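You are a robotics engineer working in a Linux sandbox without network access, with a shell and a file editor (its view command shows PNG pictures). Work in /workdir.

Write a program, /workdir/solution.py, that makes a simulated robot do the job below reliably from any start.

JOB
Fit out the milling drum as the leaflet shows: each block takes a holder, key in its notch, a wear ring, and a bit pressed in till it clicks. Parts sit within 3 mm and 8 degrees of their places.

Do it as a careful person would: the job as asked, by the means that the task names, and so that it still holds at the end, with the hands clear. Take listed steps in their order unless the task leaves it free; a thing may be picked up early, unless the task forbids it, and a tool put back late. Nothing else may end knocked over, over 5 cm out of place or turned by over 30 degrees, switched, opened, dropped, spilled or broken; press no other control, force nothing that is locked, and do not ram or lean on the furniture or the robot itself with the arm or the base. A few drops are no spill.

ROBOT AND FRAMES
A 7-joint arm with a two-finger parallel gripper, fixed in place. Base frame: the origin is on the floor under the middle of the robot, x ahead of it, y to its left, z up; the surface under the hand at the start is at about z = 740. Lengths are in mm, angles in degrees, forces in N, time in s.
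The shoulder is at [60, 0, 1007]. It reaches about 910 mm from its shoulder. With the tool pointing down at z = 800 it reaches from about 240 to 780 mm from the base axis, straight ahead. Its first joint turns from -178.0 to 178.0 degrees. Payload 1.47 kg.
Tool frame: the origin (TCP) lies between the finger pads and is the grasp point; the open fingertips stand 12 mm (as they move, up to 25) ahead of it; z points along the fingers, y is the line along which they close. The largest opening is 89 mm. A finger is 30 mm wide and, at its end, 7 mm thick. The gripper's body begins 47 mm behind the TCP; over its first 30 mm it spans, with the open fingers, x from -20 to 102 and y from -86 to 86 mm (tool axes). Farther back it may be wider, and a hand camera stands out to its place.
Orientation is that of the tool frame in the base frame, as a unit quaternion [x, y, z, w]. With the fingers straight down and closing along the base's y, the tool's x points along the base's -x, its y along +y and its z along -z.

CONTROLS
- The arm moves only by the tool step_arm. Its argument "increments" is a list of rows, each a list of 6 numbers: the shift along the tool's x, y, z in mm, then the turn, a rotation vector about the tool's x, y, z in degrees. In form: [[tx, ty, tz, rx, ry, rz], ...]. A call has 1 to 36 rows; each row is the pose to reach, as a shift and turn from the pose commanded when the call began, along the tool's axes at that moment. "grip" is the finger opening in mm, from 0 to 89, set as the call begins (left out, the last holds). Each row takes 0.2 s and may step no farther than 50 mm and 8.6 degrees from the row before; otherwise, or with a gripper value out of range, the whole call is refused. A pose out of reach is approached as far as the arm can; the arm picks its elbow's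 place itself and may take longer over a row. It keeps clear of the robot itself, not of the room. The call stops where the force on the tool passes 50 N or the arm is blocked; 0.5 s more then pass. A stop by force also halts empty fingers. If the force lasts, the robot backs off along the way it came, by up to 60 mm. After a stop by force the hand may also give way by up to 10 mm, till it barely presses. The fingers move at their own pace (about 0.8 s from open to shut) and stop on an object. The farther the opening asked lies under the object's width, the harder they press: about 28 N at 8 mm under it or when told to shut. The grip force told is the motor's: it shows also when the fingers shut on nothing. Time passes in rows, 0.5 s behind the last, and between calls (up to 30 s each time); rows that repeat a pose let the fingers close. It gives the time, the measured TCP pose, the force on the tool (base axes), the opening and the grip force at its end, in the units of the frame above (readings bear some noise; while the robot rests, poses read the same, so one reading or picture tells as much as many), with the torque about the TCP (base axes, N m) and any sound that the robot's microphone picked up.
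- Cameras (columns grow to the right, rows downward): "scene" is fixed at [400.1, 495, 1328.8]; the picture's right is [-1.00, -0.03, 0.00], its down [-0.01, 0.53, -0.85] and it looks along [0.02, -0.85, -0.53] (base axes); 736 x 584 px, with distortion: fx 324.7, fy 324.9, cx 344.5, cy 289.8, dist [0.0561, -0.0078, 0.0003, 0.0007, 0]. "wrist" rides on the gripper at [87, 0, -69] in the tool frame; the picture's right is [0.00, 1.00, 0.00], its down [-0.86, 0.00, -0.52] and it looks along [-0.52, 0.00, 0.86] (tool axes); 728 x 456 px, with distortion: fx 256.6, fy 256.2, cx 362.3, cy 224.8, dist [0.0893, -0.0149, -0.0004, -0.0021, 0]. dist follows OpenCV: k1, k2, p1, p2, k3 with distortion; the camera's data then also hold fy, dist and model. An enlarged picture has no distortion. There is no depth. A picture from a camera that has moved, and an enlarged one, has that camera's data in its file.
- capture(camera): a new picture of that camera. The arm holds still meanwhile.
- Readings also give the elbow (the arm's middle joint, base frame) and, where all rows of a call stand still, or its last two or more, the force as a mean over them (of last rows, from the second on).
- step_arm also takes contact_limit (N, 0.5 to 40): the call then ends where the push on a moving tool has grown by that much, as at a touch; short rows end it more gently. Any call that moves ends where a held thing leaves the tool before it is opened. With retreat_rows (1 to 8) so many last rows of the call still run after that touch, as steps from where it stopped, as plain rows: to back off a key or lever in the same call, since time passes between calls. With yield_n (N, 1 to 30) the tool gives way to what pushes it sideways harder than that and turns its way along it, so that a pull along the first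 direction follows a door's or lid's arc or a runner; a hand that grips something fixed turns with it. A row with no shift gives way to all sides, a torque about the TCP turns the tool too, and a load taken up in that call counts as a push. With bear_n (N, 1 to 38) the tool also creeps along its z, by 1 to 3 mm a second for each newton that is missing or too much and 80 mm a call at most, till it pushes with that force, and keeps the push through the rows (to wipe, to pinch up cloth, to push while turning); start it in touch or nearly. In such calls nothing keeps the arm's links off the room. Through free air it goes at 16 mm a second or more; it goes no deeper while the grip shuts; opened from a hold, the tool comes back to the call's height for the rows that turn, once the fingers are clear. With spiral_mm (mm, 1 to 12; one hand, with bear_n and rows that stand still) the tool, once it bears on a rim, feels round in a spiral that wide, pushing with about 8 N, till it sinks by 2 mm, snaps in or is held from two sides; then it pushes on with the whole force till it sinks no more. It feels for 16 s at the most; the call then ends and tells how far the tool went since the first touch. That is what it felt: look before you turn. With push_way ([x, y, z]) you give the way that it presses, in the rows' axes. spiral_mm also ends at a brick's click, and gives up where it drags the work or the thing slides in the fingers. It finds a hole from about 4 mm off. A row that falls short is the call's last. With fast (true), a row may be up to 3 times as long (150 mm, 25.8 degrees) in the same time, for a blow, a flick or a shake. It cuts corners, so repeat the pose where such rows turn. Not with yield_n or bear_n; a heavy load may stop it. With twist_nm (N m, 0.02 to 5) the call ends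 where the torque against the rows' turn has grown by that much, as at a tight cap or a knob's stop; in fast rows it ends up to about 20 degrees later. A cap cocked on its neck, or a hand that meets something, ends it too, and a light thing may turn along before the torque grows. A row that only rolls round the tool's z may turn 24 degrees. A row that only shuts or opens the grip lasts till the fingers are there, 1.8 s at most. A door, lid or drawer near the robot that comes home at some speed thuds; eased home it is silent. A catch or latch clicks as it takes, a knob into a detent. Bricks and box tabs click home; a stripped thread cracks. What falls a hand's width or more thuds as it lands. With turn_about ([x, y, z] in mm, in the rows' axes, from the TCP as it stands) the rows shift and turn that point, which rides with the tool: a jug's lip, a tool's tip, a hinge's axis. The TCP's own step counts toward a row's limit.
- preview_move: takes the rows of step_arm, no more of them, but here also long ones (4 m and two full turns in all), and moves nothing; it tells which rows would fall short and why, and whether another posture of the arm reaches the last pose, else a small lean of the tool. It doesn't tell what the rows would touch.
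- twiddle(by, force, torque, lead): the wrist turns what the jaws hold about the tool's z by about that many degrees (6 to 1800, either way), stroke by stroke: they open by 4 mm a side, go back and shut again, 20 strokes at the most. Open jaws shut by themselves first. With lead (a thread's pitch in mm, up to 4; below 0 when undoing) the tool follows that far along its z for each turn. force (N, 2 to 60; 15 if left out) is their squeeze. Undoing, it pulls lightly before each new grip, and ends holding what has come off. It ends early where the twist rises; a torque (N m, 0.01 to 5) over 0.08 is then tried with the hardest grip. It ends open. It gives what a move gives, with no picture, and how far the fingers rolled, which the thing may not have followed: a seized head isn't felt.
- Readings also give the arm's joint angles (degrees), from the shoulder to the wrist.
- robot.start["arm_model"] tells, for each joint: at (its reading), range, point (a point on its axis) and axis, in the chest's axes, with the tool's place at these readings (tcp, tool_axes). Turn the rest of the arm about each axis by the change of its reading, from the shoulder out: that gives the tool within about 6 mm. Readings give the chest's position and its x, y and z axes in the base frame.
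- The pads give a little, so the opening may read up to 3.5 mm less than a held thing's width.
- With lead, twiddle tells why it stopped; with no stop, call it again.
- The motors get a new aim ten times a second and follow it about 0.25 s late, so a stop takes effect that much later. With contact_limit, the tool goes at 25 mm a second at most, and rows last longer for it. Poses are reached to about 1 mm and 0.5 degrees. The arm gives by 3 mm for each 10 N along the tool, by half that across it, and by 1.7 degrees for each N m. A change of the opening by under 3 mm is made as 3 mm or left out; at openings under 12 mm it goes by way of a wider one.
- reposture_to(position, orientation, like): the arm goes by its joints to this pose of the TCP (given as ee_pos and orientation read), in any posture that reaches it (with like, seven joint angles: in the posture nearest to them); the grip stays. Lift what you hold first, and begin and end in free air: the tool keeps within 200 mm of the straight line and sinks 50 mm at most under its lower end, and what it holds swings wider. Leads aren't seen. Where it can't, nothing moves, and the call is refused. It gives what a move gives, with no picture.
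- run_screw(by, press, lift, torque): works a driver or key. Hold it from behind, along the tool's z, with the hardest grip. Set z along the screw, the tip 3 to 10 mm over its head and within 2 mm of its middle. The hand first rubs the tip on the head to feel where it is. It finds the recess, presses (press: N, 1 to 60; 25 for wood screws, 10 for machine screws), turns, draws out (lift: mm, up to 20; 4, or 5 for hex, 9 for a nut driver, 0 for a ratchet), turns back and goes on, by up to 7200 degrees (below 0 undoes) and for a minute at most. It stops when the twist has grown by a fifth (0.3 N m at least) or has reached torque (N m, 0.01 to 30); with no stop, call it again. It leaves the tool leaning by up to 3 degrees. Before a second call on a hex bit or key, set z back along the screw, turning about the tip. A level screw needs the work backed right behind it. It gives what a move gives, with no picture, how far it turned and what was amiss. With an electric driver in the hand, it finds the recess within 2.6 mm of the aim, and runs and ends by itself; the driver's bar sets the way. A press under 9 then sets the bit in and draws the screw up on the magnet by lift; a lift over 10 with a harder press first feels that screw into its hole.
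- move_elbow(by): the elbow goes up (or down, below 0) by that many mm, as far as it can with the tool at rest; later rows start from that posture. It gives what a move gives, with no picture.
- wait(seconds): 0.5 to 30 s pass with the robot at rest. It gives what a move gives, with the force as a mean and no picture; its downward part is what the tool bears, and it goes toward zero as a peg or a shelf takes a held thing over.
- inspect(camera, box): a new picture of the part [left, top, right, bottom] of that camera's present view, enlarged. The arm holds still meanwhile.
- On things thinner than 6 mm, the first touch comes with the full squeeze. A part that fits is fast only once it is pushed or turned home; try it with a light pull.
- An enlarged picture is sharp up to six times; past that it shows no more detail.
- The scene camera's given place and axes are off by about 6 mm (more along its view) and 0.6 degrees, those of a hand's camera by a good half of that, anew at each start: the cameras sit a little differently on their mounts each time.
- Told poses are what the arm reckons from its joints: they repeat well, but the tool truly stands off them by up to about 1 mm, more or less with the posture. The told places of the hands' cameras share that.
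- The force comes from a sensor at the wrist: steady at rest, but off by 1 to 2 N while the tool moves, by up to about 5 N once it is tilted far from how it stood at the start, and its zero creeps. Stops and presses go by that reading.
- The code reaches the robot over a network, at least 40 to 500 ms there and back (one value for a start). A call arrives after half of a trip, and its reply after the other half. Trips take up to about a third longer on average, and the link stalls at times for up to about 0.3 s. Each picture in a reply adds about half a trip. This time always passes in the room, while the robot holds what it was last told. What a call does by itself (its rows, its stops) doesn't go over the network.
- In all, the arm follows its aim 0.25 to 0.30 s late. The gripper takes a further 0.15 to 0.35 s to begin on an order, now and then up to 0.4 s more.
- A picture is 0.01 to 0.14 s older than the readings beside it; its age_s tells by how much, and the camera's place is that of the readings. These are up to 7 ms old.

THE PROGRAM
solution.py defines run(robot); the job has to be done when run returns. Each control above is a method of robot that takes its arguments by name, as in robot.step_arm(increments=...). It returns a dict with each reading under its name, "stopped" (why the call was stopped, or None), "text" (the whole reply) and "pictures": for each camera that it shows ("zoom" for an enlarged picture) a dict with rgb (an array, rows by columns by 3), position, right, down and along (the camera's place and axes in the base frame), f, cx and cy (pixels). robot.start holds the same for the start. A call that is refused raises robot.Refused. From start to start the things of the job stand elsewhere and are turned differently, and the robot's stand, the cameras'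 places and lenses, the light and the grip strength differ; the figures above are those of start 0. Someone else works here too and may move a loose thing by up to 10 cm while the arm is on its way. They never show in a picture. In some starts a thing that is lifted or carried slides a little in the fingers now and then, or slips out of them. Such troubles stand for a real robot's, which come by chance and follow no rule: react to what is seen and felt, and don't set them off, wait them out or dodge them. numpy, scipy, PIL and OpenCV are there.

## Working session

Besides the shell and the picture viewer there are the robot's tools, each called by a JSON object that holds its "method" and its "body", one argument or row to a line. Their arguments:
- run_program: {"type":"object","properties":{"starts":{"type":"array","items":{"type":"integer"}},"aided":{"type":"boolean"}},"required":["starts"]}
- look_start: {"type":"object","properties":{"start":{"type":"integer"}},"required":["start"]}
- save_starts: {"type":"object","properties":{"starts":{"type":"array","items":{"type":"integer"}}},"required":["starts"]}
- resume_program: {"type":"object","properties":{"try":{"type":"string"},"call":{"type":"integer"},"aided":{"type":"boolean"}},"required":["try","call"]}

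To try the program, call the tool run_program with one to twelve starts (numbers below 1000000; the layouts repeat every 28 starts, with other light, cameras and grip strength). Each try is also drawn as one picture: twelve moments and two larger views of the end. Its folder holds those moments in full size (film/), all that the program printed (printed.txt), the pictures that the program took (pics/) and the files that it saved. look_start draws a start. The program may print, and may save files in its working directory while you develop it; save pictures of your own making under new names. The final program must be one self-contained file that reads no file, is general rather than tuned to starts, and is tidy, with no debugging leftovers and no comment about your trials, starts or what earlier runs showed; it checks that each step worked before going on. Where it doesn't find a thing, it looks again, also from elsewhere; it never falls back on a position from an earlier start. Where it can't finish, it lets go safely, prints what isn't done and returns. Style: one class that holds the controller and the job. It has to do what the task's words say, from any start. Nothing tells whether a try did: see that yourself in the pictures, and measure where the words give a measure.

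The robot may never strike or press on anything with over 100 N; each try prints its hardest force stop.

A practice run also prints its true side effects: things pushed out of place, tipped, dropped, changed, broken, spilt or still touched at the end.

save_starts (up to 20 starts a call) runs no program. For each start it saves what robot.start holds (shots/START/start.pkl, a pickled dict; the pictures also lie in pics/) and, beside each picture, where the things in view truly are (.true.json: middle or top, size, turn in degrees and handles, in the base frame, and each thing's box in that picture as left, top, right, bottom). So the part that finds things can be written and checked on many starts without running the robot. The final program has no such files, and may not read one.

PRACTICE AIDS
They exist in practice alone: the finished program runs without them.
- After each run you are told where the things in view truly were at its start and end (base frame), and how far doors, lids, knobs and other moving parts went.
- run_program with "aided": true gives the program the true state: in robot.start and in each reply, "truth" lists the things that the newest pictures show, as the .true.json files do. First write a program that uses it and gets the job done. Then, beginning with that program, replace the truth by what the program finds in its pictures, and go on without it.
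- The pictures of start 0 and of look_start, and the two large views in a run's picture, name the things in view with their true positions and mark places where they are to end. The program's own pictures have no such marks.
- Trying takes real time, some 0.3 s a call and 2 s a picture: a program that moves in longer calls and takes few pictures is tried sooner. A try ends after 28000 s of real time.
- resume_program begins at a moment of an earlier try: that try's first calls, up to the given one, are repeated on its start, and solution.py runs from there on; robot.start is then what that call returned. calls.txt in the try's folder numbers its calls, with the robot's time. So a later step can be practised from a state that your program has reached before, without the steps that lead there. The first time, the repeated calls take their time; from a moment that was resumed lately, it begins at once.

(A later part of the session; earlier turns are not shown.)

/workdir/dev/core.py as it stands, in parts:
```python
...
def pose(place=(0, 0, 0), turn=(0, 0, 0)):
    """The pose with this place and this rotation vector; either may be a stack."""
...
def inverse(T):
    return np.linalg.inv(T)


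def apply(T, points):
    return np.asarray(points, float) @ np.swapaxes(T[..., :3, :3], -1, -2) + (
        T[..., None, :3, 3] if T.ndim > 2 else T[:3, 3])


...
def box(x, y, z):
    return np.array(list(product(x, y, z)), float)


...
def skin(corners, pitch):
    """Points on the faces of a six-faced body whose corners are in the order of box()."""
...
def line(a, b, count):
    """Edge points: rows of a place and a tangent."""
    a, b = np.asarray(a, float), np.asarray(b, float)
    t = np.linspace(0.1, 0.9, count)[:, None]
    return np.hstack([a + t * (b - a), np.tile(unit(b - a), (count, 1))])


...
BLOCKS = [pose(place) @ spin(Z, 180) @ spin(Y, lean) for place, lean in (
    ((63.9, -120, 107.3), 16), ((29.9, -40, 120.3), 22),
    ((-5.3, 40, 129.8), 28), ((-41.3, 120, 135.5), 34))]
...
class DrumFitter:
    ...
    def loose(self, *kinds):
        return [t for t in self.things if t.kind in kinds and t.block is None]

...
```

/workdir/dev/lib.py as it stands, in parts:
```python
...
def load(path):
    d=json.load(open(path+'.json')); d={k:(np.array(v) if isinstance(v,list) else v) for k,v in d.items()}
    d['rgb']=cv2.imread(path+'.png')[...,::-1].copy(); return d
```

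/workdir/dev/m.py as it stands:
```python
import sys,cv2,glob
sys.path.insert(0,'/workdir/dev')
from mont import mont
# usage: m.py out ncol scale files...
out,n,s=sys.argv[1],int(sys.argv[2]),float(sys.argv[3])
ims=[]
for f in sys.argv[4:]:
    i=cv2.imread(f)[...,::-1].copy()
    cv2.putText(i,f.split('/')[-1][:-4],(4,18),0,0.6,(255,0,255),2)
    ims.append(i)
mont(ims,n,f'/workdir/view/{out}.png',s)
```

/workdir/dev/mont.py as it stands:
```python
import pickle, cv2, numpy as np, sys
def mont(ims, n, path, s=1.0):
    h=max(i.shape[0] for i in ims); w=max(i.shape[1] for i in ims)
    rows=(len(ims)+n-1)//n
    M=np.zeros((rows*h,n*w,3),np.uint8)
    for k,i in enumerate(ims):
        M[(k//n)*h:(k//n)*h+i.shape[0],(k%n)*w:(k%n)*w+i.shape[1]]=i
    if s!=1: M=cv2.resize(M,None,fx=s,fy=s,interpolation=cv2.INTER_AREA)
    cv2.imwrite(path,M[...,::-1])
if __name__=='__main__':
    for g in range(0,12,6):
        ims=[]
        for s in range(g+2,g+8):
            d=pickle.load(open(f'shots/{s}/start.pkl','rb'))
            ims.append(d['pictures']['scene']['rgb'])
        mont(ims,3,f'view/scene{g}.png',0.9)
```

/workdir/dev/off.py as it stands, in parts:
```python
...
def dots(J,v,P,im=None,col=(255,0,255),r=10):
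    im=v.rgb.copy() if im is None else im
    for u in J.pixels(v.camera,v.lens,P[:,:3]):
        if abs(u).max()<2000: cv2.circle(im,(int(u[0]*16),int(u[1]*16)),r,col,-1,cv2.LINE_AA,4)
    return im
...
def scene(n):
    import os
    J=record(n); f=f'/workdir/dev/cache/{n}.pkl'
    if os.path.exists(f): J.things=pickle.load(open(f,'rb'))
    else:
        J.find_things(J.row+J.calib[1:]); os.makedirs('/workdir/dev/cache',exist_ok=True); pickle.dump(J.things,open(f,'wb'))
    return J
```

{"method": "run_program", "body": {
  "starts": [0,11]
}}

```text
start 0: the program ran to its end; ended at 1081 s after 516 calls; force stops 0; side effects: none; picture: runs/020_start0/film.png
truly, at the start (base frame, mm): bit holder middle [722.0, 43.0, 781.0], turned 58.0 degrees; wear ring middle [191.0, -320.0, 745.0], turned -93.0 degrees; bit holder middle [710.0, -109.0, 781.0], turned 135.0 degrees; wear ring middle [218.0, -240.0, 745.0], turned 156.0 degrees; bit holder middle [587.0, -277.0, 781.0], turned 86.0 degrees; wear ring middle [104.0, -356.0, 745.0], turned 86.0 degrees; bit holder middle [523.0, -105.0, 791.0], turned 154.0 degrees; wear ring middle [27.0, -432.0, 745.0], turned 142.0 degrees; cutter bit middle [287.0, -175.0, 759.0], turned -174.0 degrees; cutter bit middle [273.0, -529.0, 759.0], turned 49.0 degrees; cutter bit middle [95.0, -616.0, 759.0], turned 126.0 degrees; cutter bit middle [292.0, -750.0, 759.0], turned 178.0 degrees; bit block middle [283.0, -634.0, 760.0], turned -126.0 degrees
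truly, at the end (base frame, mm): bit holder middle [468.0, -157.0, 879.0], turned -135.0 degrees; wear ring middle [369.0, -397.0, 892.0], turned -167.0 degrees; bit holder middle [438.0, -240.0, 874.0], turned -135.0 degrees; wear ring middle [453.0, -142.0, 914.0], turned -88.0 degrees; bit holder middle [375.0, -404.0, 853.0], turned -135.0 degrees; wear ring middle [397.0, -313.0, 903.0], turned 97.0 degrees; bit holder middle [407.0, -322.0, 865.0], turned -134.0 degrees; wear ring middle [426.0, -228.0, 911.0], turned -142.0 degrees; cutter bit middle [395.0, -311.0, 912.0], turned -6.0 degrees; cutter bit middle [449.0, -138.0, 922.0], turned -176.0 degrees; cutter bit middle [367.0, -396.0, 901.0], turned -130.0 degrees; cutter bit middle [423.0, -225.0, 919.0], turned -77.0 degrees; leaflet middle [628.0, -496.0, 873.0], turned -134.0 degrees; bit block middle [283.0, -634.0, 760.0], turned -126.0 degrees
Setback: the bit isn't where it was.
The drum is fitted out.

start 11: the program ran to its end; ended at 986 s after 519 calls; force stops 0; side effects: none; picture: runs/020_start11/film.png
truly, at the start (base frame, mm): bit holder middle [282.0, 211.0, 781.0], turned 173.0 degrees; wear ring middle [614.0, -118.0, 745.0], turned -125.0 degrees; bit holder middle [285.0, 467.0, 781.0], turned -93.0 degrees; wear ring middle [579.0, -395.0, 745.0], turned -140.0 degrees; bit holder middle [439.0, 306.0, 772.0], turned 51.0 degrees; wear ring middle [456.0, -374.0, 745.0], turned -3.0 degrees; bit holder middle [570.0, 260.0, 781.0], turned 176.0 degrees; wear ring middle [260.0, -87.0, 745.0], turned -68.0 degrees; cutter bit middle [285.0, 30.0, 759.0], turned -179.0 degrees; cutter bit middle [283.0, -312.0, 759.0], turned 47.0 degrees; cutter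 bit middle [331.0, -236.0, 759.0], turned -137.0 degrees; cutter bit middle [502.0, -123.0, 762.0], turned -42.0 degrees; bit block middle [490.0, -235.0, 760.0], turned -90.0 degrees
truly, at the end (base frame, mm): bit holder middle [429.0, 140.0, 874.0], turned -90.0 degrees; wear ring middle [492.0, -20.0, 892.0], turned -109.0 degrees; bit holder middle [466.0, 60.0, 865.0], turned -89.0 degrees; wear ring middle [412.0, 140.0, 911.0], turned 28.0 degrees; bit holder middle [392.0, 220.0, 879.0], turned -90.0 degrees; wear ring middle [452.0, 60.0, 903.0], turned 59.0 degrees; bit holder middle [501.0, -20.0, 853.0], turned -89.0 degrees; wear ring middle [371.0, 220.0, 914.0], turned 58.0 degrees; cutter bit middle [365.0, 220.0, 922.0], turned 9.0 degrees; cutter bit middle [408.0, 140.0, 919.0], turned 15.0 degrees; cutter bit middle [449.0, 60.0, 912.0], turned 6.0 degrees; cutter bit middle [490.0, -20.0, 902.0], turned -47.0 degrees; leaflet middle [780.0, 56.0, 873.0], turned -83.0 degrees; bit block middle [490.0, -235.0, 760.0], turned -90.0 degrees
Setback: the holder slid too far in the fingers.
Putting the holder down right here: the arm didn't get where it was sent (out of reach).
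Setback: the holder isn't where it was.
The drum is fitted out.
```

View /workdir/runs/020_start11/film.png

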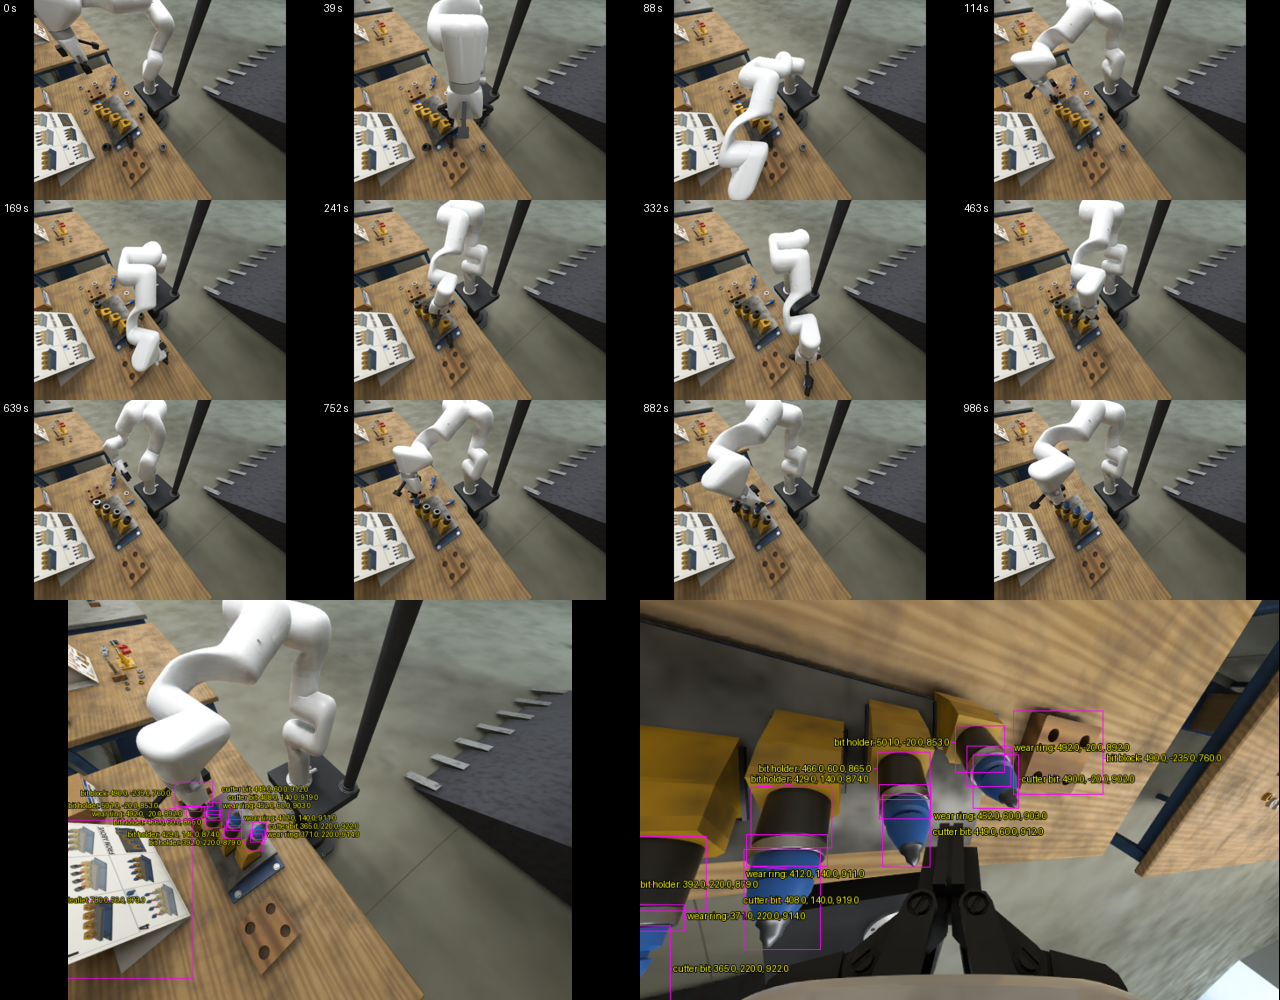

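```bash
cd /workdir/runs/020_start11; cat log.txt | cut -c1-170; ls | grep -v '^v\|^show\|^state'
```

```text
[34 v16] try bit 0.72 8.06
[34 v16] try bit 0.67 1.06
[34 v16] try bit 0.70 7.43
[34 v16] try bit 0.70 8.16
[34 v16] try holder 0.64 -0.33
[34 v16] try holder 0.68 0.61
[34 v16] try holder 0.51 5.28
[34 v16] try holder 0.64 -0.89
[34 v16] try ring 0.81 -1.59
[34 v16] try ring 0.84 -1.14
[34 v16] try ring 0.72 -1.60
[34 v16] try ring 0.84 0.00
[34 v16] found [0, 0, 0]
== state 34 holder 0 t=53
[45 v19] refit holder 0.68 [-0.8 -0.9 -0.5][-0.6  0.9  0. ]
[49 v20] refit holder 0.76 [ 0.  0. -0.][-0.  0. -0.]
[49 v20] key 38.22 3.00
[49 v20] refit holder 0.73 [-0.1  0.3  0. ][ 0.2  0.1 -1.8]
== state 49 holder 0 t=88
[49 v20] plan fit holder at [569. 257. 740.] tilt 0 cost 0.6 pitch 15 w44 goal [514. -19. 815.] 1.0
[54 v21] refit holder 0.70 [ 0.3 -0.5  0.2][ 0.2 -0.   0. ]
[55 v21] down [-0.2 -0.5  0.2][ 0.2  0.  -0. ] None
[56 v21] grip 43.90 44.00 [-0.3, -0.6, 0.5]
[57 v21] lift 43.90 [0.1, 0.0, -6.0] None
[61 v22] in hand 0.65 [ 1.  -0.5 -0.7][-0.1 -0.9  0. ]
[61 v22] seat 0.87 [-0.  -0.1 -0.1][-0.  0.  0.]
[63 v22] in [ 0.5  0.2 -1. ][0.2 0.1 0.1] [-0.8, 0.1, -6.2]
[66 v23] refit holder 0.77 [ 0.1 -0.2  0.1][ 0.1 -0.3  0. ]
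== state 66 holder 1 t=128
[78 v26] refit holder 0.70 [0.2 0.1 0.4][-0.2  0.4  0. ]
[80 v27] refit holder 0.67 [-0. -0. -0.][ 0.  0. -0.]
[80 v27] key 40.23 0.00
[80 v27] refit holder 0.73 [-0.3  0.1 -0. ][ 0.1  0.2 -1. ]
== state 80 holder 1 t=154
[80 v27] plan fit holder at [287. 467. 740.] tilt 0 cost 0.8 pitch 30 w44 goal [483.  61. 829.] 0.9
[86 v28] refit holder 0.73 [ 0.1 -0.4  0. ][ 0.  -0.2  0. ]
[87 v28] down [0.1 0.4 0.3][-0.1  0.  -0.1] None
[88 v28] grip 43.90 44.00 [0.1, -0.3, 0.0]
[89 v28] lift 43.90 [0.1, 0.0, -6.3] None
[93 v29] in hand 0.65 [ 0.3 -1.  -0.2][-0.  0. -0.]
[93 v29] seat 0.88 [-0.1 -0.3 -0.1][ 0.  0. -0.]
[95 v29] in [ 1.  -0.1 -0.7][ 0.1 -0.   0.1] [-0.5, 0.2, -5.5]
[98 v30] refit holder 0.77 [0.3 0.  0. ][ 0.1 -0.1  0. ]
== state 98 holder 2 t=192
[106 v33] refit holder 0.73 [ 0.4 -0.1 -1. ][-0.7  0.3 -0. ]
[108 v34] refit holder 0.77 [-0. -0.  0.][0. 0. 0.]
[108 v34] key 48.26 3.00
[108 v34] refit holder 0.77 [-0.1 -0.   0.1][0.  0.1 1.5]
== state 108 holder 2 t=209
[108 v34] plan fit holder at [281. 208. 741.] tilt 0 cost 3.9 pitch 15 w48 goal [451. 140. 840.] 0.9
[113 v35] refit holder 0.73 [ 0.2 -0.2 -0.2][ 0.2 -0.1 -0. ]
[114 v35] down [-0.3 -0.2 -0.2][-0.3  0.  -0.1] None
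[115 v35] grip 48.00 47.88 [0.1, -0.4, 0.0]
[116 v35] lift 48.00 [0.3, 0.0, -6.2] None
[120 v36] in hand 0.68 [-0.7 -0.6 -0.3][-0.1  0.  -0. ]
[120 v36] seat 0.87 [ 0.3 -0.5 -0.1][-0.  0. -0.]
[122 v36] in [-0.3  0.  -0.3][ 0.  -0.2 -0.1] [-0.1, -0.2, -5.9]
[125 v37] refit holder 0.77 [ 0.7  0.2 -0.1][0.2 0.3 0.1]
== state 125 holder 3 t=245
[138 v40] refit holder 0.73 [-0.1  1.  -0.7][ 0.7 -0.3 -0. ]
[141 v41] refit holder 0.39 [-0.  0. -0.][-0. -0. -0.]
[141 v41] key 42.43 3.00
[141 v41] refit holder 0.70 [-0.2  0.3 -0. ][ 0.1  0.1 -2. ]
== state 141 holder 3 t=274
[141 v41] plan shift holder at [447. 343. 755.] tilt 65 cost 15.0 pitch 75 w49 goal [408. 647. 763.] 0.0
[146 v42] refit holder 0.73 [ 0.3 -0.   0.2][ 0.1 -0.   0. ]
[147 v42] down [-0.7  0.7 -0.1][ 0.1 -0.3 -0.1] None
[148 v42] grip 49.10 49.43 [0.3, 0.1, -0.2]
[149 v42] lift 49.10 [0.6, 9.2, -8.9] None
[154 v43] in hand 0.66 [ 0.5 -0.8 -1.7][-0.   3.3  0.1]
[156 v43] lowered [ 1.1 -0.4 -2.9][-0.4  0.1 -0.3] stopped in row 8: the force on the tool changed by as much a
== state 158 holder 3 t=307
[172 v46] refit holder 0.74 [-0.2  0.2  1.1][-0.4 -0.2  0. ]
[177 v47] refit holder 0.68 [ 0. -0. -0.][0. 0. 0.]
[177 v47] key 55.62 0.00
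[177 v47] refit holder 0.79 [ 0.1 -0.1  0. ][-0.  -0.   0.6]
== state 177 holder 3 t=335
[177 v47] plan fit holder at [407. 648. 762.] tilt 90 cost 5.9 pitch 45 w49 goal [418. 220. 847.] 0.8
[183 v48] refit holder 0.74 [-0.1 -0.2 -0.3][ 0.2 -0.  -0. ]
[184 v48] down [-0.4  0.7  0. ][-0.1  0.1  0. ] None
[185 v48] grip 48.40 48.92 [0.3, 0.1, -0.3]
[186 v48] lift 48.00 [0.5, 0.5, -5.5] None
[191 v49] in hand 0.43 [-8.5  2.  -7.1][-0.1 15.6  0.1]
[191 v49] !!! the holder slid too far in the fingers
[197 v49] lowered [ 46.7   0.3 -81.4][-0.  -0.2  0.1] stopped in row 3: the force on the tool changed by as much a
== state 199 holder 3 t=380
[207 v52] refit holder 0.14 [-1.6  1.4  0.1][ 0.9 -0.4 -0. ]
[207 v52] second thoughts 0.20 [  0.7  -8.  102.3][-21.  176.2  -1.7]
[207 v52] !!! the holder isn't where it was
[216 v56] try holder 0.69 0.07
[216 v56] found [0, 0, 0]
== state 216 holder 3 t=404
[228 v59] refit holder 0.68 [ 0.3  0.3 -0.6][ 0.3  0.  -0. ]
[233 v60] refit holder 0.70 [-0. -0.  0.][ 0. -0.  0.]
[233 v60] key 44.43 0.00
[233 v60] refit holder 0.72 [0. 0. 0.][ 0.1 -0.1  0.6]
== state 233 holder 3 t=433
[233 v60] plan fit holder at [ 344. -503.  740.] tilt 0 cost 0.8 pitch 30 w44 goal [418. 220. 847.] 0.8
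[239 v61] refit holder 0.77 [ 0.3 -0.1  0.1][ 0.2 -0.   0. ]
[240 v61] down [-0.7  0.4  0. ][-0.1  0.3  0.2] None
[241 v61] grip 43.90 44.00 [0.3, 0.5, -0.4]
[242 v61] lift 43.90 [0.4, 0.1, -6.7] None
[247 v62] in hand 0.64 [ 1.2 -0.6 -0.2][ 0.  1. -0.]
[247 v62] seat 0.84 [-0.3 -0.8 -0.2][-0.  0.  0.]
[249 v62] in [ 0.4 -0.1 -0.1][-0.1  0.2 -0.1] [-0.1, -0.3, -6.1]
[252 v63] refit holder 0.75 [ 0.3  0.1 -0.4][ 0.1 -0.1  0. ]
[260 v65] check holder 3 0.78 [ 0.8 -0.6 -0.3] 0.36
[260 v65] check holder 2 0.78 [ 0.8 -0.4 -0.3] 0.44
[267 v67] check holder 1 0.72 [ 1.  -0.2 -0.2] 0.23
[267 v67] check holder 0 0.80 [-0.1 -0.2 -0.6] 0.31
== state 267 ring 0 t=495
[275 v69] refit ring 0.82 [-0.2  0.4  0.1][ 0.5 -1.1  0. ]
== state 275 ring 0 t=509
[275 v69] plan fit ring at [ 613. -118.  740.] tilt 1 cost 0.9 pitch 0 w44 goal [493. -19. 889.] 1.0
[278 v70] refit ring 0.79 [ 0.2 -0.  -0.1][-0.   0.1 -0. ]
[279 v70] down [-0.2  0.1  0.4][-0.1 -0.3 -0.3] None
[280 v70] grip 43.60 44.00 [0.3, 0.1, -0.3]
[281 v70] lift 43.60 [0.3, 0.2, -1.1] None
[286 v71] in hand 0.76 [ 0.3 -1.   0.3][ 0.  -0.4 -0. ]
[286 v71] seat 0.71 [-0.1 -0.2 -0.1][ 0. -0. -0.]
[288 v71] in [-0.3 -0.1 -0.4][ 0.2 -0.   0.1] [-3.2, 1.2, 2.1]
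[291 v72] refit ring 0.78 [ 0.4 -0.4 -0.2][ 0.1 -0.1  0. ]
== state 291 ring 1 t=537
[300 v74] refit ring 0.85 [0.3 0.  0.8][-1.1 -1.1 -0. ]
== state 300 ring 1 t=551
[300 v74] plan fit ring at [ 456. -374.  740.] tilt 1 cost 2.3 pitch 15 w44 goal [455.  60. 900.] 0.9
[303 v75] refit ring 0.80 [0.1 0.1 0. ][ 0.1  0.  -0. ]
[304 v75] down [-0.5  0.   0. ][0.1 0.1 0.1] None
[305 v75] grip 43.90 44.00 [0.2, 0.1, -0.2]
[306 v75] lift 43.90 [0.1, 0.1, -1.1] None
[311 v76] in hand 0.74 [-0.  -0.4  0.2][ 0.  -2.5  0. ]
[311 v76] seat 0.68 [ 0.6 -0.5 -0.1][0. 0. 0.]
[313 v76] in [ 0.1 -0.1 -0.6][-0.   0.2  0. ] [-0.4, 0.2, -0.3]
[316 v77] refit ring 0.77 [-0.3  0.2  0.1][-0.1 -0.1  0. ]
== state 316 ring 2 t=581
[325 v79] refit ring 0.84 [-0.1  0.   0.5][-0.2 -0.5  0. ]
== state 325 ring 2 t=598
[325 v79] plan fit ring at [ 579. -395.  740.] tilt 1 cost 2.8 pitch 30 w44 goal [415. 140. 908.] 0.9
[330 v80] refit ring 0.79 [ 0.3 -0.2  0.4][ 0.1  0.1 -0. ]
[331 v80] down [0.9 0.3 0.2][-0.   0.3 -0.3] None
[332 v80] grip 43.60 44.00 [0.3, 0.1, -0.5]
[333 v80] lift 43.60 [0.5, 0.3, -1.3] None
[338 v81] in hand 0.69 [ 1.4 -0.6 -1.1][0.1 0.8 0. ]
[338 v81] seat 0.70 [ 0.1 -0.7 -0.1][0. 0. 0.]
[340 v81] in [ 1.3  0.5 -1.7][-0.2 -0.1 -0.1] [-4.5, -0.6, 1.5]
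[343 v82] refit ring 0.74 [0.2 0.3 0.2][ 0.  -0.1 -0. ]
== state 343 ring 3 t=632
[350 v84] refit ring 0.86 [-0.5  0.7 -0.9][-0.1  0.6 -0. ]
== state 350 ring 3 t=642
[350 v84] plan fit ring at [260. -86. 740.] tilt 0 cost 4.0 pitch 30 w44 goal [374. 220. 911.] 0.8
[355 v85] refit ring 0.79 [ 0.2 -0.  -0.1][ 0.1  0.  -0. ]
[356 v85] down [-0.4  0.4  0.2][ 0.   0.1 -0.2] None
[357 v85] grip 43.60 44.00 [0.1, 0.1, -0.3]
[358 v85] lift 43.60 [0.2, 0.1, -1.2] None
[363 v86] in hand 0.73 [ 0.7 -0.5 -0.6][0.1 2.1 0. ]
[363 v86] seat 0.70 [ 0.4 -0.9 -0.2][0. 0. 0.]
[365 v86] in [-0.   1.2 -1.5][ 0.3  0.1 -0.1] [-3.8, -0.8, 2.2]
[368 v87] refit ring 0.78 [0.  0.2 0.2][ 0.1 -0.1  0. ]
[374 v89] check ring 3 0.82 [ 0.9 -0.7 -0.5] 0.20
[374 v89] check ring 2 0.82 [ 1.1 -0.4 -0.6] 0.20
[380 v91] check ring 1 0.75 [ 0.9 -0.2 -0.4] 0.24
[380 v91] check ring 0 0.85 [-0.2  0.  -0.6] 0.17
== state 380 bit 0 t=693
[386 v93] refit bit 0.80 [ 0.4 -0.6  0.7][-0.2  0.2 -0. ]
== state 386 bit 0 t=704
[386 v93] plan fit bit at [ 517. -166.  748.] tilt 73 cost 1.9 pitch 75 w38 goal [503. -19. 856.] 1.0
[389 v94] refit bit 0.73 [ 0.3  0.1 -0.2][-0.  -0.1 -0. ]
[390 v94] down [-0.5 -0.  -0.2][-0.3 -0.3 -0.4] None
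[391 v94] grip 37.20 38.00 [0.5, -0.7, -0.3]
[392 v94] lift 37.20 [0.1, 0.2, -3.6] None
[396 v95] in hand 0.79 [ 1.3 -0.7 -0.2][-0.  -0.4  0. ]
[396 v95] seat 0.56 [ 0.1 -0.  -0.2][-0. -0.  0.]
[398 v95] in [ 0.6  0.8 19.5][ 0.2 -0.2  0.1] [-1.8, 1.5, 2.1]
[401 v96] refit bit 0.75 [-0.3  0.  -0.2][ 0.1 -0.4  0. ]
== state 401 bit 0 t=735
[407] heard snap
[407 v96] press -1.20 ['snap'] [-0.5, -0.1, 1.6]
== state 408 bit 1 t=754
[415 v98] refit bit 0.79 [ 0.5  1.  -0.8][-0.  -0.2  0. ]
== state 415 bit 1 t=767
[415 v98] plan fit bit at [ 367. -202.  759.] tilt 89 cost 1.9 pitch 75 w38 goal [467.  60. 869.] 0.9
[421 v99] refit bit 0.79 [0.2 0.3 0.7][-0.1  0.1 -0. ]
[422 v99] down [0.1 0.1 0.6][-0.1  0.   0.1] None
[423 v99] grip 37.60 38.00 [0.4, 0.2, -0.4]
[424 v99] lift 37.60 [0.2, 0.2, -3.6] None
[429 v100] in hand 0.82 [ 1.5 -0.7  0.1][-0.  -0.3  0. ]
[429 v100] seat 0.02 [ 0. -0.  0.][-0. -0.  0.]
[431 v100] in [ 0.5  0.9 19.3][ 0.5 -0.2  0.4] [-4.1, 0.1, 0.8]
[434 v101] refit bit 0.76 [-0.1  0.3 -0. ][-0.4  0.1 -0. ]
== state 434 bit 1 t=807
[438] heard snap
[438 v101] press -1.70 ['snap'] [-0.3, 0.0, 0.5]
== state 439 bit 2 t=823
[448 v103] refit bit 0.80 [0.5 0.2 0.8][ 0.1  0.1 -0. ]
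== state 448 bit 2 t=839
[448 v103] plan fit bit at [ 250. -347.  759.] tilt 89 cost 1.5 pitch 75 w38 goal [431. 140. 878.] 0.9
[453 v104] refit bit 0.79 [-0.2 -0.5 -0.4][ 0.1 -0.  -0. ]
[454 v104] down [ 0.9 -0.2 -0.1][-0.1  0.4  0.4] None
[455 v104] grip 37.60 38.00 [0.4, -0.2, -0.5]
[456 v104] lift 37.60 [0.0, -0.2, -3.6] None
[461 v105] in hand 0.82 [ 0.7 -0.6  0.7][-0.2 -0.3 -0. ]
[461 v105] seat 0.00 [-0.  0.  0.][-0.  0.  0.]
[463 v105] in [-0.1 -0.9 20.1][-0.1 -0.2  0. ] [-5.2, 0.5, 0.6]
[466 v106] refit bit 0.75 [-0.  -0.6 -0.4][ 0.7  0.3 -0. ]
== state 466 bit 2 t=879
[470] heard snap
[470 v106] press -2.34 ['snap'] [0.0, -0.2, 0.7]
== state 471 bit 3 t=896
[478 v108] refit bit 0.77 [1.2 0.7 0.5][-0.2 -0.  -0. ]
== state 478 bit 3 t=906
[478 v108] plan fit bit at [333.  32. 759.] tilt 90 cost 5.8 pitch 90 w38 goal [393. 220. 883.] 0.8
[484 v109] refit bit 0.78 [-0.2 -0.   0.1][-0.1 -0.1  0. ]
[485 v109] down [ 0.8  1.3 -1.2][0.1 0.3 0.2] None
[486 v109] grip 37.60 38.00 [0.4, -0.2, -0.6]
[487 v109] lift 37.60 [0.3, 0.0, -4.0] None
[493 v110] in hand 0.80 [ 1.2 -0.3  0.1][ 0.2 -0.1  0. ]
[493 v110] seat 0.52 [0. 0. 0.][-0.  0.  0.]
[495 v110] in [ 0.5  0.8 19.8][ 0.4  0.3 -0.1] [-4.4, 1.0, -1.4]
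[498 v111] refit bit 0.66 [ 0.5  0.9 -0.4][-1.   0.4 -0. ]
== state 498 bit 3 t=946
[503] heard snap
[503 v111] press -3.15 ['snap'] [0.2, 0.1, -0.1]
[512 v113] check bit 3 0.75 [ 1.9 -0.9 -0. ] 0.86
[512 v113] check bit 2 0.77 [ 0.6 -0.6 -0.3] 0.31
[519 v115] check bit 1 0.72 [ 0.8 -0.1 -0.4] 0.07
[519 v115] check bit 0 0.71 [-0.1  0.2  0.1] 0.25
calls.txt
film
film.png
log.txt
pics
printed.txt
solution.py
```

```bash
cd /workdir/runs/020_start11; sed -n '184,200p' calls.txt | cut -c1-330; cat ../020_start0/log.txt | grep -v "^==\|refit\|try\|down\|grip \|lift" | cut -c1-150; python3 /workdir/dev/m.py a 2 1 show043.png show049.png
```

```text
184 349.3 s step_arm
185 351.6 s step_arm
186 354.0 s step_arm
187 356.3 s step_arm
188 358.4 s reposture_to
189 360.5 s reposture_to
190 361.6 s step_arm
191 362.0 s inspect
192 365.3 s step_arm
193 367.7 s reposture_to
194 370.8 s reposture_to
195 372.4 s step_arm
196 373.5 s step_arm
197 374.9 s step_arm
198 377.6 s step_arm
199 379.6 s step_arm
200 383.1 s reposture_to
[32 v16] found [0, 0, 0]
[49 v20] key 45.74 0.00
[49 v20] plan fit holder at [ 584. -277.  740.] tilt 0 cost 0.7 pitch 0 w44 goal [ 385. -413.  815.] 1.0
[63 v22] in hand 0.68 [ 0.  -0.9 -0.5][-0.  -0.5 -0. ]
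[63 v22] seat 0.83 [-0.2 -0.1 -0.1][-0.  0.  0.]
[65 v22] in [ 0.4 -0.7 -1.1][-0.1  0.  -0.1] [-0.3, 1.4, -6.1]
[84 v27] key 43.17 0.00
[84 v27] plan fit holder at [ 522. -108.  751.] tilt 0 cost 1.8 pitch 0 w44 goal [ 420. -335.  829.] 0.9
[96 v29] in hand 0.74 [ 1.  -0.7 -0.4][ 0.2 -1.1  0. ]
[96 v29] seat 0.83 [ 0.  -0.1 -0. ][-0.  0.  0.]
[98 v29] in [-0.  -0.1  0. ][-0.  -0.1 -0.2] [0.8, 1.3, -6.0]
[119 v34] key 48.23 0.00
[119 v34] plan fit holder at [ 709. -111.  740.] tilt 0 cost 0.7 pitch 15 w44 goal [ 454. -256.  840.] 0.9
[131 v36] in hand 0.68 [ 1.  -0.5 -0.5][ 0.1 -0.4  0. ]
[131 v36] seat 0.88 [ 0.1 -0.2 -0. ][-0.  0. -0.]
[133 v36] in [ 0.7  0.2 -0.7][-0.  -0.  -0.2] [-2.6, 2.6, -5.8]
[149 v41] key 58.85 0.00
[149 v41] plan fit holder at [720.  44. 740.] tilt 0 cost 0.9 pitch 30 w44 goal [ 487. -176.  847.] 0.8
[162 v43] in hand 0.68 [ 0.9  0.5 -0.7][ 0.2  1.1 -0. ]
[162 v43] seat 0.85 [ 0.2 -0.1  0.1][ 0.  0. -0.]
[164 v43] in [ 1.3 -0.1 -0.9][-0.  -0.1 -0.1] [-3.9, 2.9, -2.8]
[174 v46] check holder 3 0.78 [ 1.5  0.1 -0.7] 0.15
[174 v46] check holder 2 0.77 [ 1.1  0.4 -0.6] 0.22
[184 v48] check holder 1 0.76 [ 1.1 -0.  -0.5] 0.15
[184 v48] check holder 0 0.83 [-0.1  0.2 -0.7] 0.20
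[193 v50] plan fit ring at [ 191. -320.  740.] tilt 1 cost 2.0 pitch 0 w44 goal [ 370. -398.  889.] 1.0
[205 v52] in hand 0.76 [ 0.9  0.2 -1.4][ 0.  -1.3  0. ]
[205 v52] seat 0.69 [-0.3  0.1 -0.1][-0. -0.  0.]
[207 v52] in [-0.2 -0.4  0.2][-0.1 -0.   0. ] [-2.4, 4.2, 4.5]
[218 v55] plan fit ring at [ 104. -356.  740.] tilt 1 cost 1.6 pitch 0 w44 goal [ 400. -315.  900.] 0.9
[229 v57] in hand 0.75 [0.3 0.4 0.1][ 0.  -0.2  0. ]
[229 v57] seat 0.77 [ 0.4  0.  -0.1][0. 0. 0.]
[231 v57] in [-0.3 -0.  -1.1][0.1 0.1 0. ] [-3.0, 4.3, 2.5]
[242 v60] plan fit ring at [  27. -432.  740.] tilt 1 cost 2.1 pitch 15 w44 goal [ 428. -230.  908.] 0.9
[253 v62] in hand 0.74 [0.6 0.3 0.3][ 0.  -1.2 -0. ]
[253 v62] seat 0.70 [ 0.7 -0.1 -0. ][0. 0. 0.]
[255 v62] in [-0.2  0.6 -0.6][-0.2  0.1  0.1] [0.0, 1.1, -0.2]
[265 v65] plan fit ring at [ 217. -240.  740.] tilt 0 cost 4.9 pitch 30 w44 goal [ 456. -146.  911.] 0.8
[279 v67] in hand 0.73 [ 0.9  0.2 -0.8][0.  2.3 0. ]
[279 v67] seat 0.76 [ 0.8 -0.3  0. ][0. 0. 0.]
[281 v67] in [ 0.5  0.2 -0.9][-0.2 -0.  -0.3] [-0.3, 1.0, 0.2]
[289 v70] check ring 3 0.81 [ 1.4  0.1 -0.5] 0.13
[289 v70] check ring 2 0.82 [ 1.2  0.1 -0.4] 0.28
[294 v72] check ring 1 0.82 [ 1.1  0.4 -0.7] 0.21
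[294 v72] check ring 0 0.84 [ 0.2  0.5 -0.8] 0.20
[304 v74] plan fit bit at [ 123. -655.  758.] tilt 89 cost 1.3 pitch 75 w38 goal [ 377. -405.  856.] 1.0
[314 v76] in hand 0.81 [ 1.  -0.1  0.7][ 0.1  0.5 -0. ]
[314 v76] seat 0.00 [-0. -0.  0.][ 0. -0.  0.]
[316 v76] in [-0.2  0.2 19.9][0.2 0.3 0.1] [0.0, 4.1, 2.7]
[325] heard snap
[325 v77] press -0.80 ['snap'] [0.1, 1.0, 1.1]
[332 v79] plan fit bit at [ 335. -170.  759.] tilt 90 cost 5.3 pitch 75 w38 goal [ 409. -324.  869.] 0.9
[346 v81] in hand 0.80 [ 0.5 -0.3  0.8][-0.  -0.7  0. ]
[346 v81] seat 0.03 [-0. -0.  0.][-0.  0. -0.]
[348 v81] in [ 0.7  0.9 20.3][ 0.3  0.  -0.3] [-2.1, 3.6, 1.4]
[357] heard snap
[357 v82] press -0.62 ['snap'] [0.3, 0.9, 0.7]
[368 v84] plan shift bit at [ 341. -752.  759.] tilt 89 cost 8.4 pitch -75 w19 goal [  70. -515.  760.] 0.0
[381 v86] in hand 0.82 [-0.4 -0.3  2.3][ 0.   2.5 -0. ]
[383 v86] lowered [-1.3 -0.8 -2.5][ 0.1 -0.   0.1] stopped in row 8: the force on the tool changed by as much a
[395 v88] second thoughts 0.78 [-2.2 -4.6 -0.9][  -4.1   -2.4 -140.5]
[395 v88] plan fit bit at [  63. -513.  759.] tilt 89 cost 1.3 pitch 75 w38 goal [ 440. -242.  878.] 0.9
[408 v90] in hand 0.82 [ 0.8 -0.  -0. ][-0.2 -0.3 -0. ]
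[408 v90] seat 0.67 [ 0.   0.  -0.1][ 0. -0. -0.]
[410 v90] in [-0.2 -0.8 20.2][-0.1 -0.2  0. ] [-2.4, 2.1, 0.7]
[418] heard snap
[418 v91] press -1.40 ['snap'] [0.0, 0.6, 1.1]
[428 v93] plan drag bit at [ 309. -561.  758.] tilt 89 cost -1.1 pitch -89 [-24.  55.   0.]
[435 v94] touch [-0.3  0.2  0.7][ 0.1  0.  -0.1] stopped in row 12: the force on the tool changed by as much 
[436 v94] dragged [24.7 54.9 32.6][0. 0. 0.] [0.8, -0.1, 0.2] None
[445 v96] second thoughts 0.18 [-4.9 12.  -1.2][10.3  3.1  0.6]
[445 v96] !!! the bit isn't where it was
[457 v100] found [0, 0, 0]
[466 v102] plan drag bit at [ 317. -552.  758.] tilt 89 cost -1.2 pitch 89 [-17.  31.   0.]
[471 v103] touch [-0.3 -0.1  0.2][-0.1 -0.1  0.3] stopped in row 12: the force on the tool changed by as much 
[472 v103] dragged [-27.2 -18.   -0.3][ 0.2  0.7 -0.4] [2.7, -0.6, 5.8] None
[481 v105] second thoughts 0.81 [-11.4  -2.5 -11.3][0.2 0.1 0.7]
[481 v105] plan fit bit at [ 304. -539.  759.] tilt 89 cost 1.5 pitch 90 w38 goal [ 470. -159.  883.] 0.8
[491 v107] in hand 0.83 [ 0.4 -0.1  0.3][ 0.2  0.4 -0. ]
[491 v107] seat 0.49 [ 0.3 -0.  -0.2][ 0. -0. -0.]
[493 v107] in [ 0.3  0.8 19.8][ 0.4 -0.   0.1] [-2.5, 3.6, 3.1]
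[501] heard snap
[501 v108] press -3.25 ['snap'] [-0.5, 0.5, 1.7]
[509 v110] check bit 3 0.75 [ 2.5 -0.4 -0.1] 0.97
[509 v110] check bit 2 0.76 [ 0.9 -0.2 -0.3] 0.19
[516 v112] check bit 1 0.75 [ 0.8  0.  -0.9] 0.00
[516 v112] check bit 0 0.78 [ 0.3  0.5 -0.3] 0.13
```

View /workdir/view/a.png

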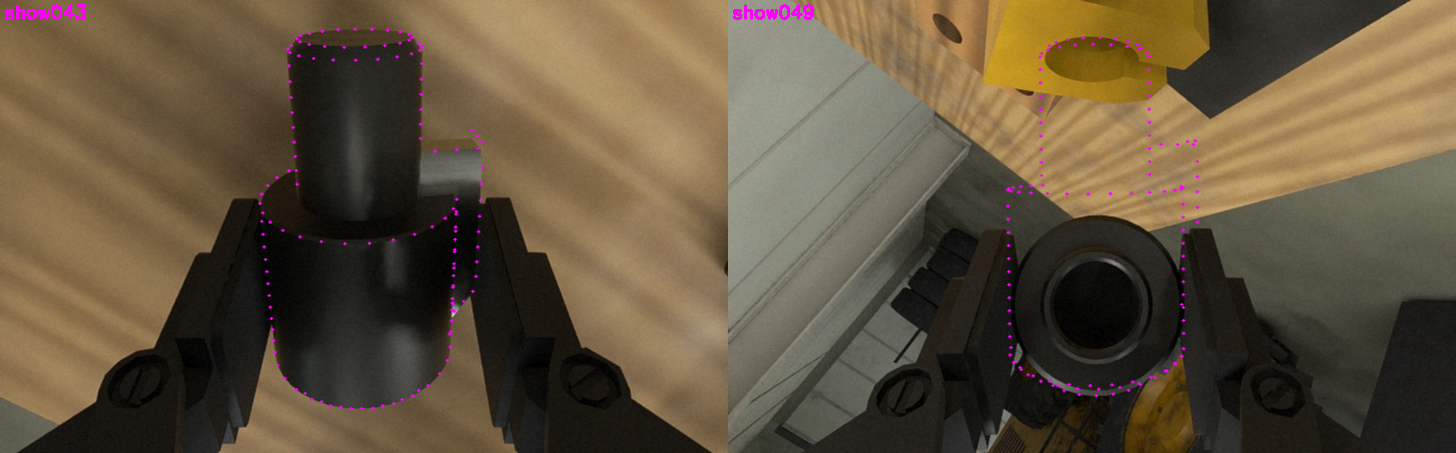

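```bash
cd /workdir/dev
cat t9.py t11.py; ls cache
```

```text
from off import *
def desc(p):
    if not np.isfinite(p.cost): return 'NONE'
    G=p.grip; d=-G[2,:3]; return f"{p.cost:.1f}/p{np.degrees(np.arctan2(d[0],d[2])):.0f}"+('' if p.act=='fit' else ('up' if p.goal[2,2]>.9 else 'ly'))+(f"w{p.width:.0f}" if p.width>44.2 else '')
if __name__=='__main__':
 for n in map(int,sys.argv[1:]):
    J=scene(n); J.things=pickle.load(open(f'cache/k{n}.pkl','rb')); t0=time.time()
    for kind in PARTS:
        out=[]; L=J.loose(kind)
        for b,t in enumerate(L):
            pk=J.picks(t); p=J.direct_plan(t,b,pk); s=f"t{angle(t.pose[:3,2],Z):.0f} r{np.linalg.norm((t.pose[:3,3]-J.shoulder)[:2]):.0f} "+desc(p)
            if p.cost>8: s+=' -> '+desc(J.regrip_plan(t,b,pk))
            out.append(s)
        for b,t in enumerate(L): t.pose=J.seat(kind,b); t.block=b
        print(n,kind[0],' | '.join(out))
    print('   time',round(time.time()-t0))
from off import *
def top(J,s=1.5):
    im=np.full((int(680/s),int(1240/s),3),255,'u1'); B=inverse(J.drum)
    px=lambda P:np.c_[(620-P[:,1])/s,(400-P[:,0])/s]
    L=[(x,(200,200,200)) for x in placed(J.drum,DRUM)]
    for t in J.things: L+=[(x,dict(holder=(60,60,60),ring=(0,170,0),bit=(40,80,255)).get(t.kind,(200,150,90))) for x in placed(t.pose,SHAPES[t.kind]+SHAPES['key']*t.keyed)]
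    for x,c in sorted(L,key=lambda e:e[0].corners[:,2].max()):
        h=cv2.convexHull((px(apply(B,x.corners))*16).astype('i4')); cv2.fillConvexPoly(im,h,c,cv2.LINE_AA,4); cv2.polylines(im,[h],True,(0,0,0),1,cv2.LINE_AA,4)
    for k in PARTS:
        for i,t in enumerate(J.loose(k)):
            p=px(apply(B@t.pose,[Z*MIDDLE[k]]))[0]; cv2.putText(im,f'{k[0]}{i}',(int(p[0]+14),int(p[1]-10)),0,0.5,(255,0,0),1,cv2.LINE_AA)
    r=px(apply(B,J.shoulder[None]))[0]
    for R in(300,700): cv2.circle(im,(int(r[0]),int(r[1])),int(R/s),(255,160,160),1)
    im[int(620/s)]=0
    return im
if __name__=='__main__':
  ims=[]
  for n in map(int,sys.argv[1:]):
    J=scene(n); J.things=pickle.load(open(f'cache/k{n}.pkl','rb')); im=top(J); cv2.putText(im,str(n),(5,30),0,1,(255,0,255),2); ims.append(im)
  mont(ims,2,'/workdir/view/a.png')
0.pkl
11.pkl
12.pkl
13.pkl
15.pkl
18.pkl
19.pkl
20.pkl
27.pkl
3.pkl
5.pkl
9.pkl
k0.pkl
k11.pkl
k12.pkl
k13.pkl
k15.pkl
k18.pkl
k19.pkl
k20.pkl
k27.pkl
k3.pkl
k5.pkl
k9.pkl
```

```bash
cd /workdir/dev; python3 t11.py 0 9 27 15 3 13
```

```text
(no output)
```

View /workdir/view/a.png

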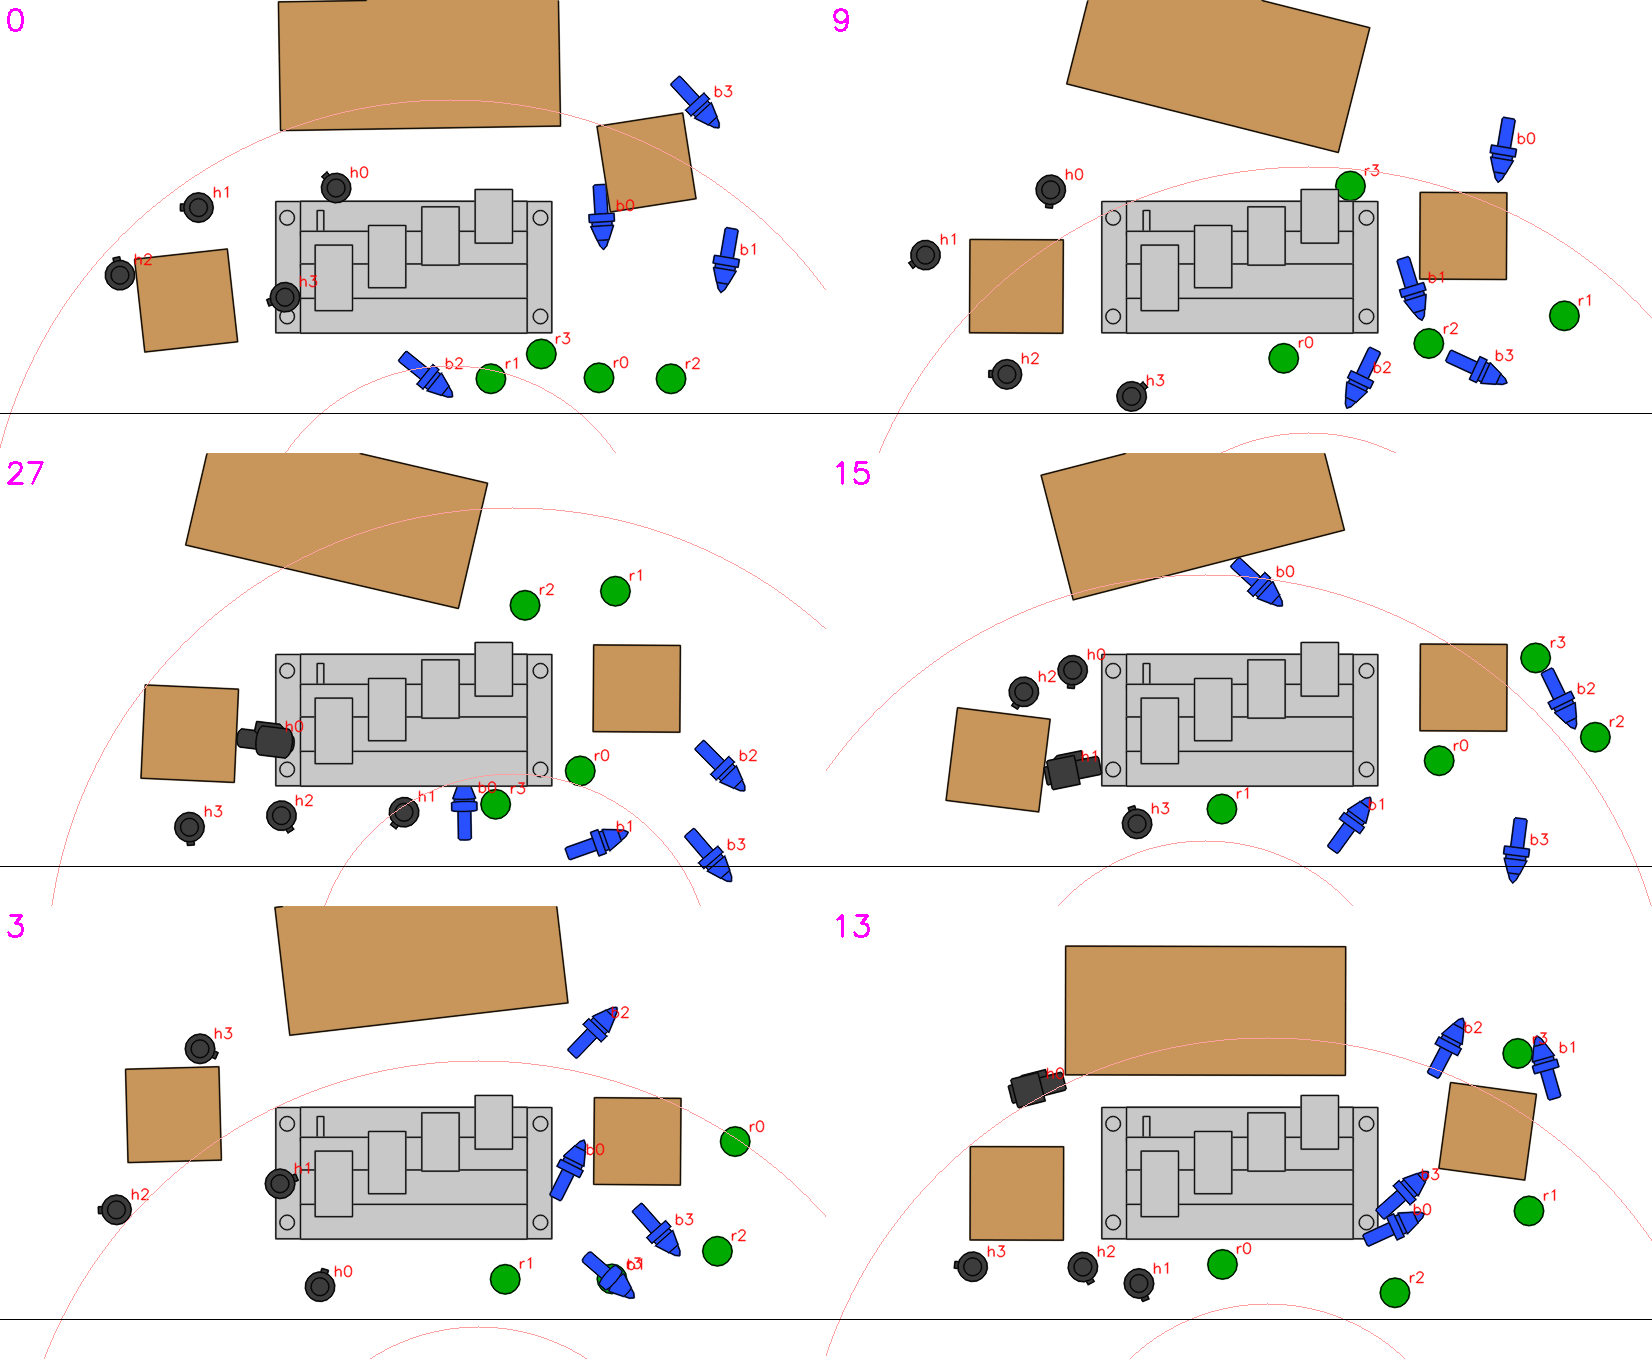

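```bash
cd /workdir/dev; cat > t12.py <<'E'
from off import *
J=scene(9); J.things=pickle.load(open('cache/k9.pkl','rb'))
r=J.loose('ring')[3]
T,vs=min(J.close,key=lambda c:np.linalg.norm(c[0][:3,3]-r.pose[:3,3]))
ims=[]
for v in vs[:2]:
    E=np.vstack([skin(apply(J.drum@BLOCKS[0],box((-29,29),(-28,28),(-90,0))),100)])
    C=apply(J.drum@BLOCKS[0],box((-29,29),(-28,28),(-90,0)))
    P=np.vstack([line(C[i],C[j],20)[:,:3] for i in range(8) for j in range(i) if bin(i^j).count('1')==1])
    ims.append(dots(J,v,P,r=14))
print(apply(inverse(J.drum),r.pose[:3,3]),len(vs))
mont(ims,2,'/workdir/view/a.png')
E
python3 t12.py
```

```text
[ 121.61 -166.     -1.02] 3
```

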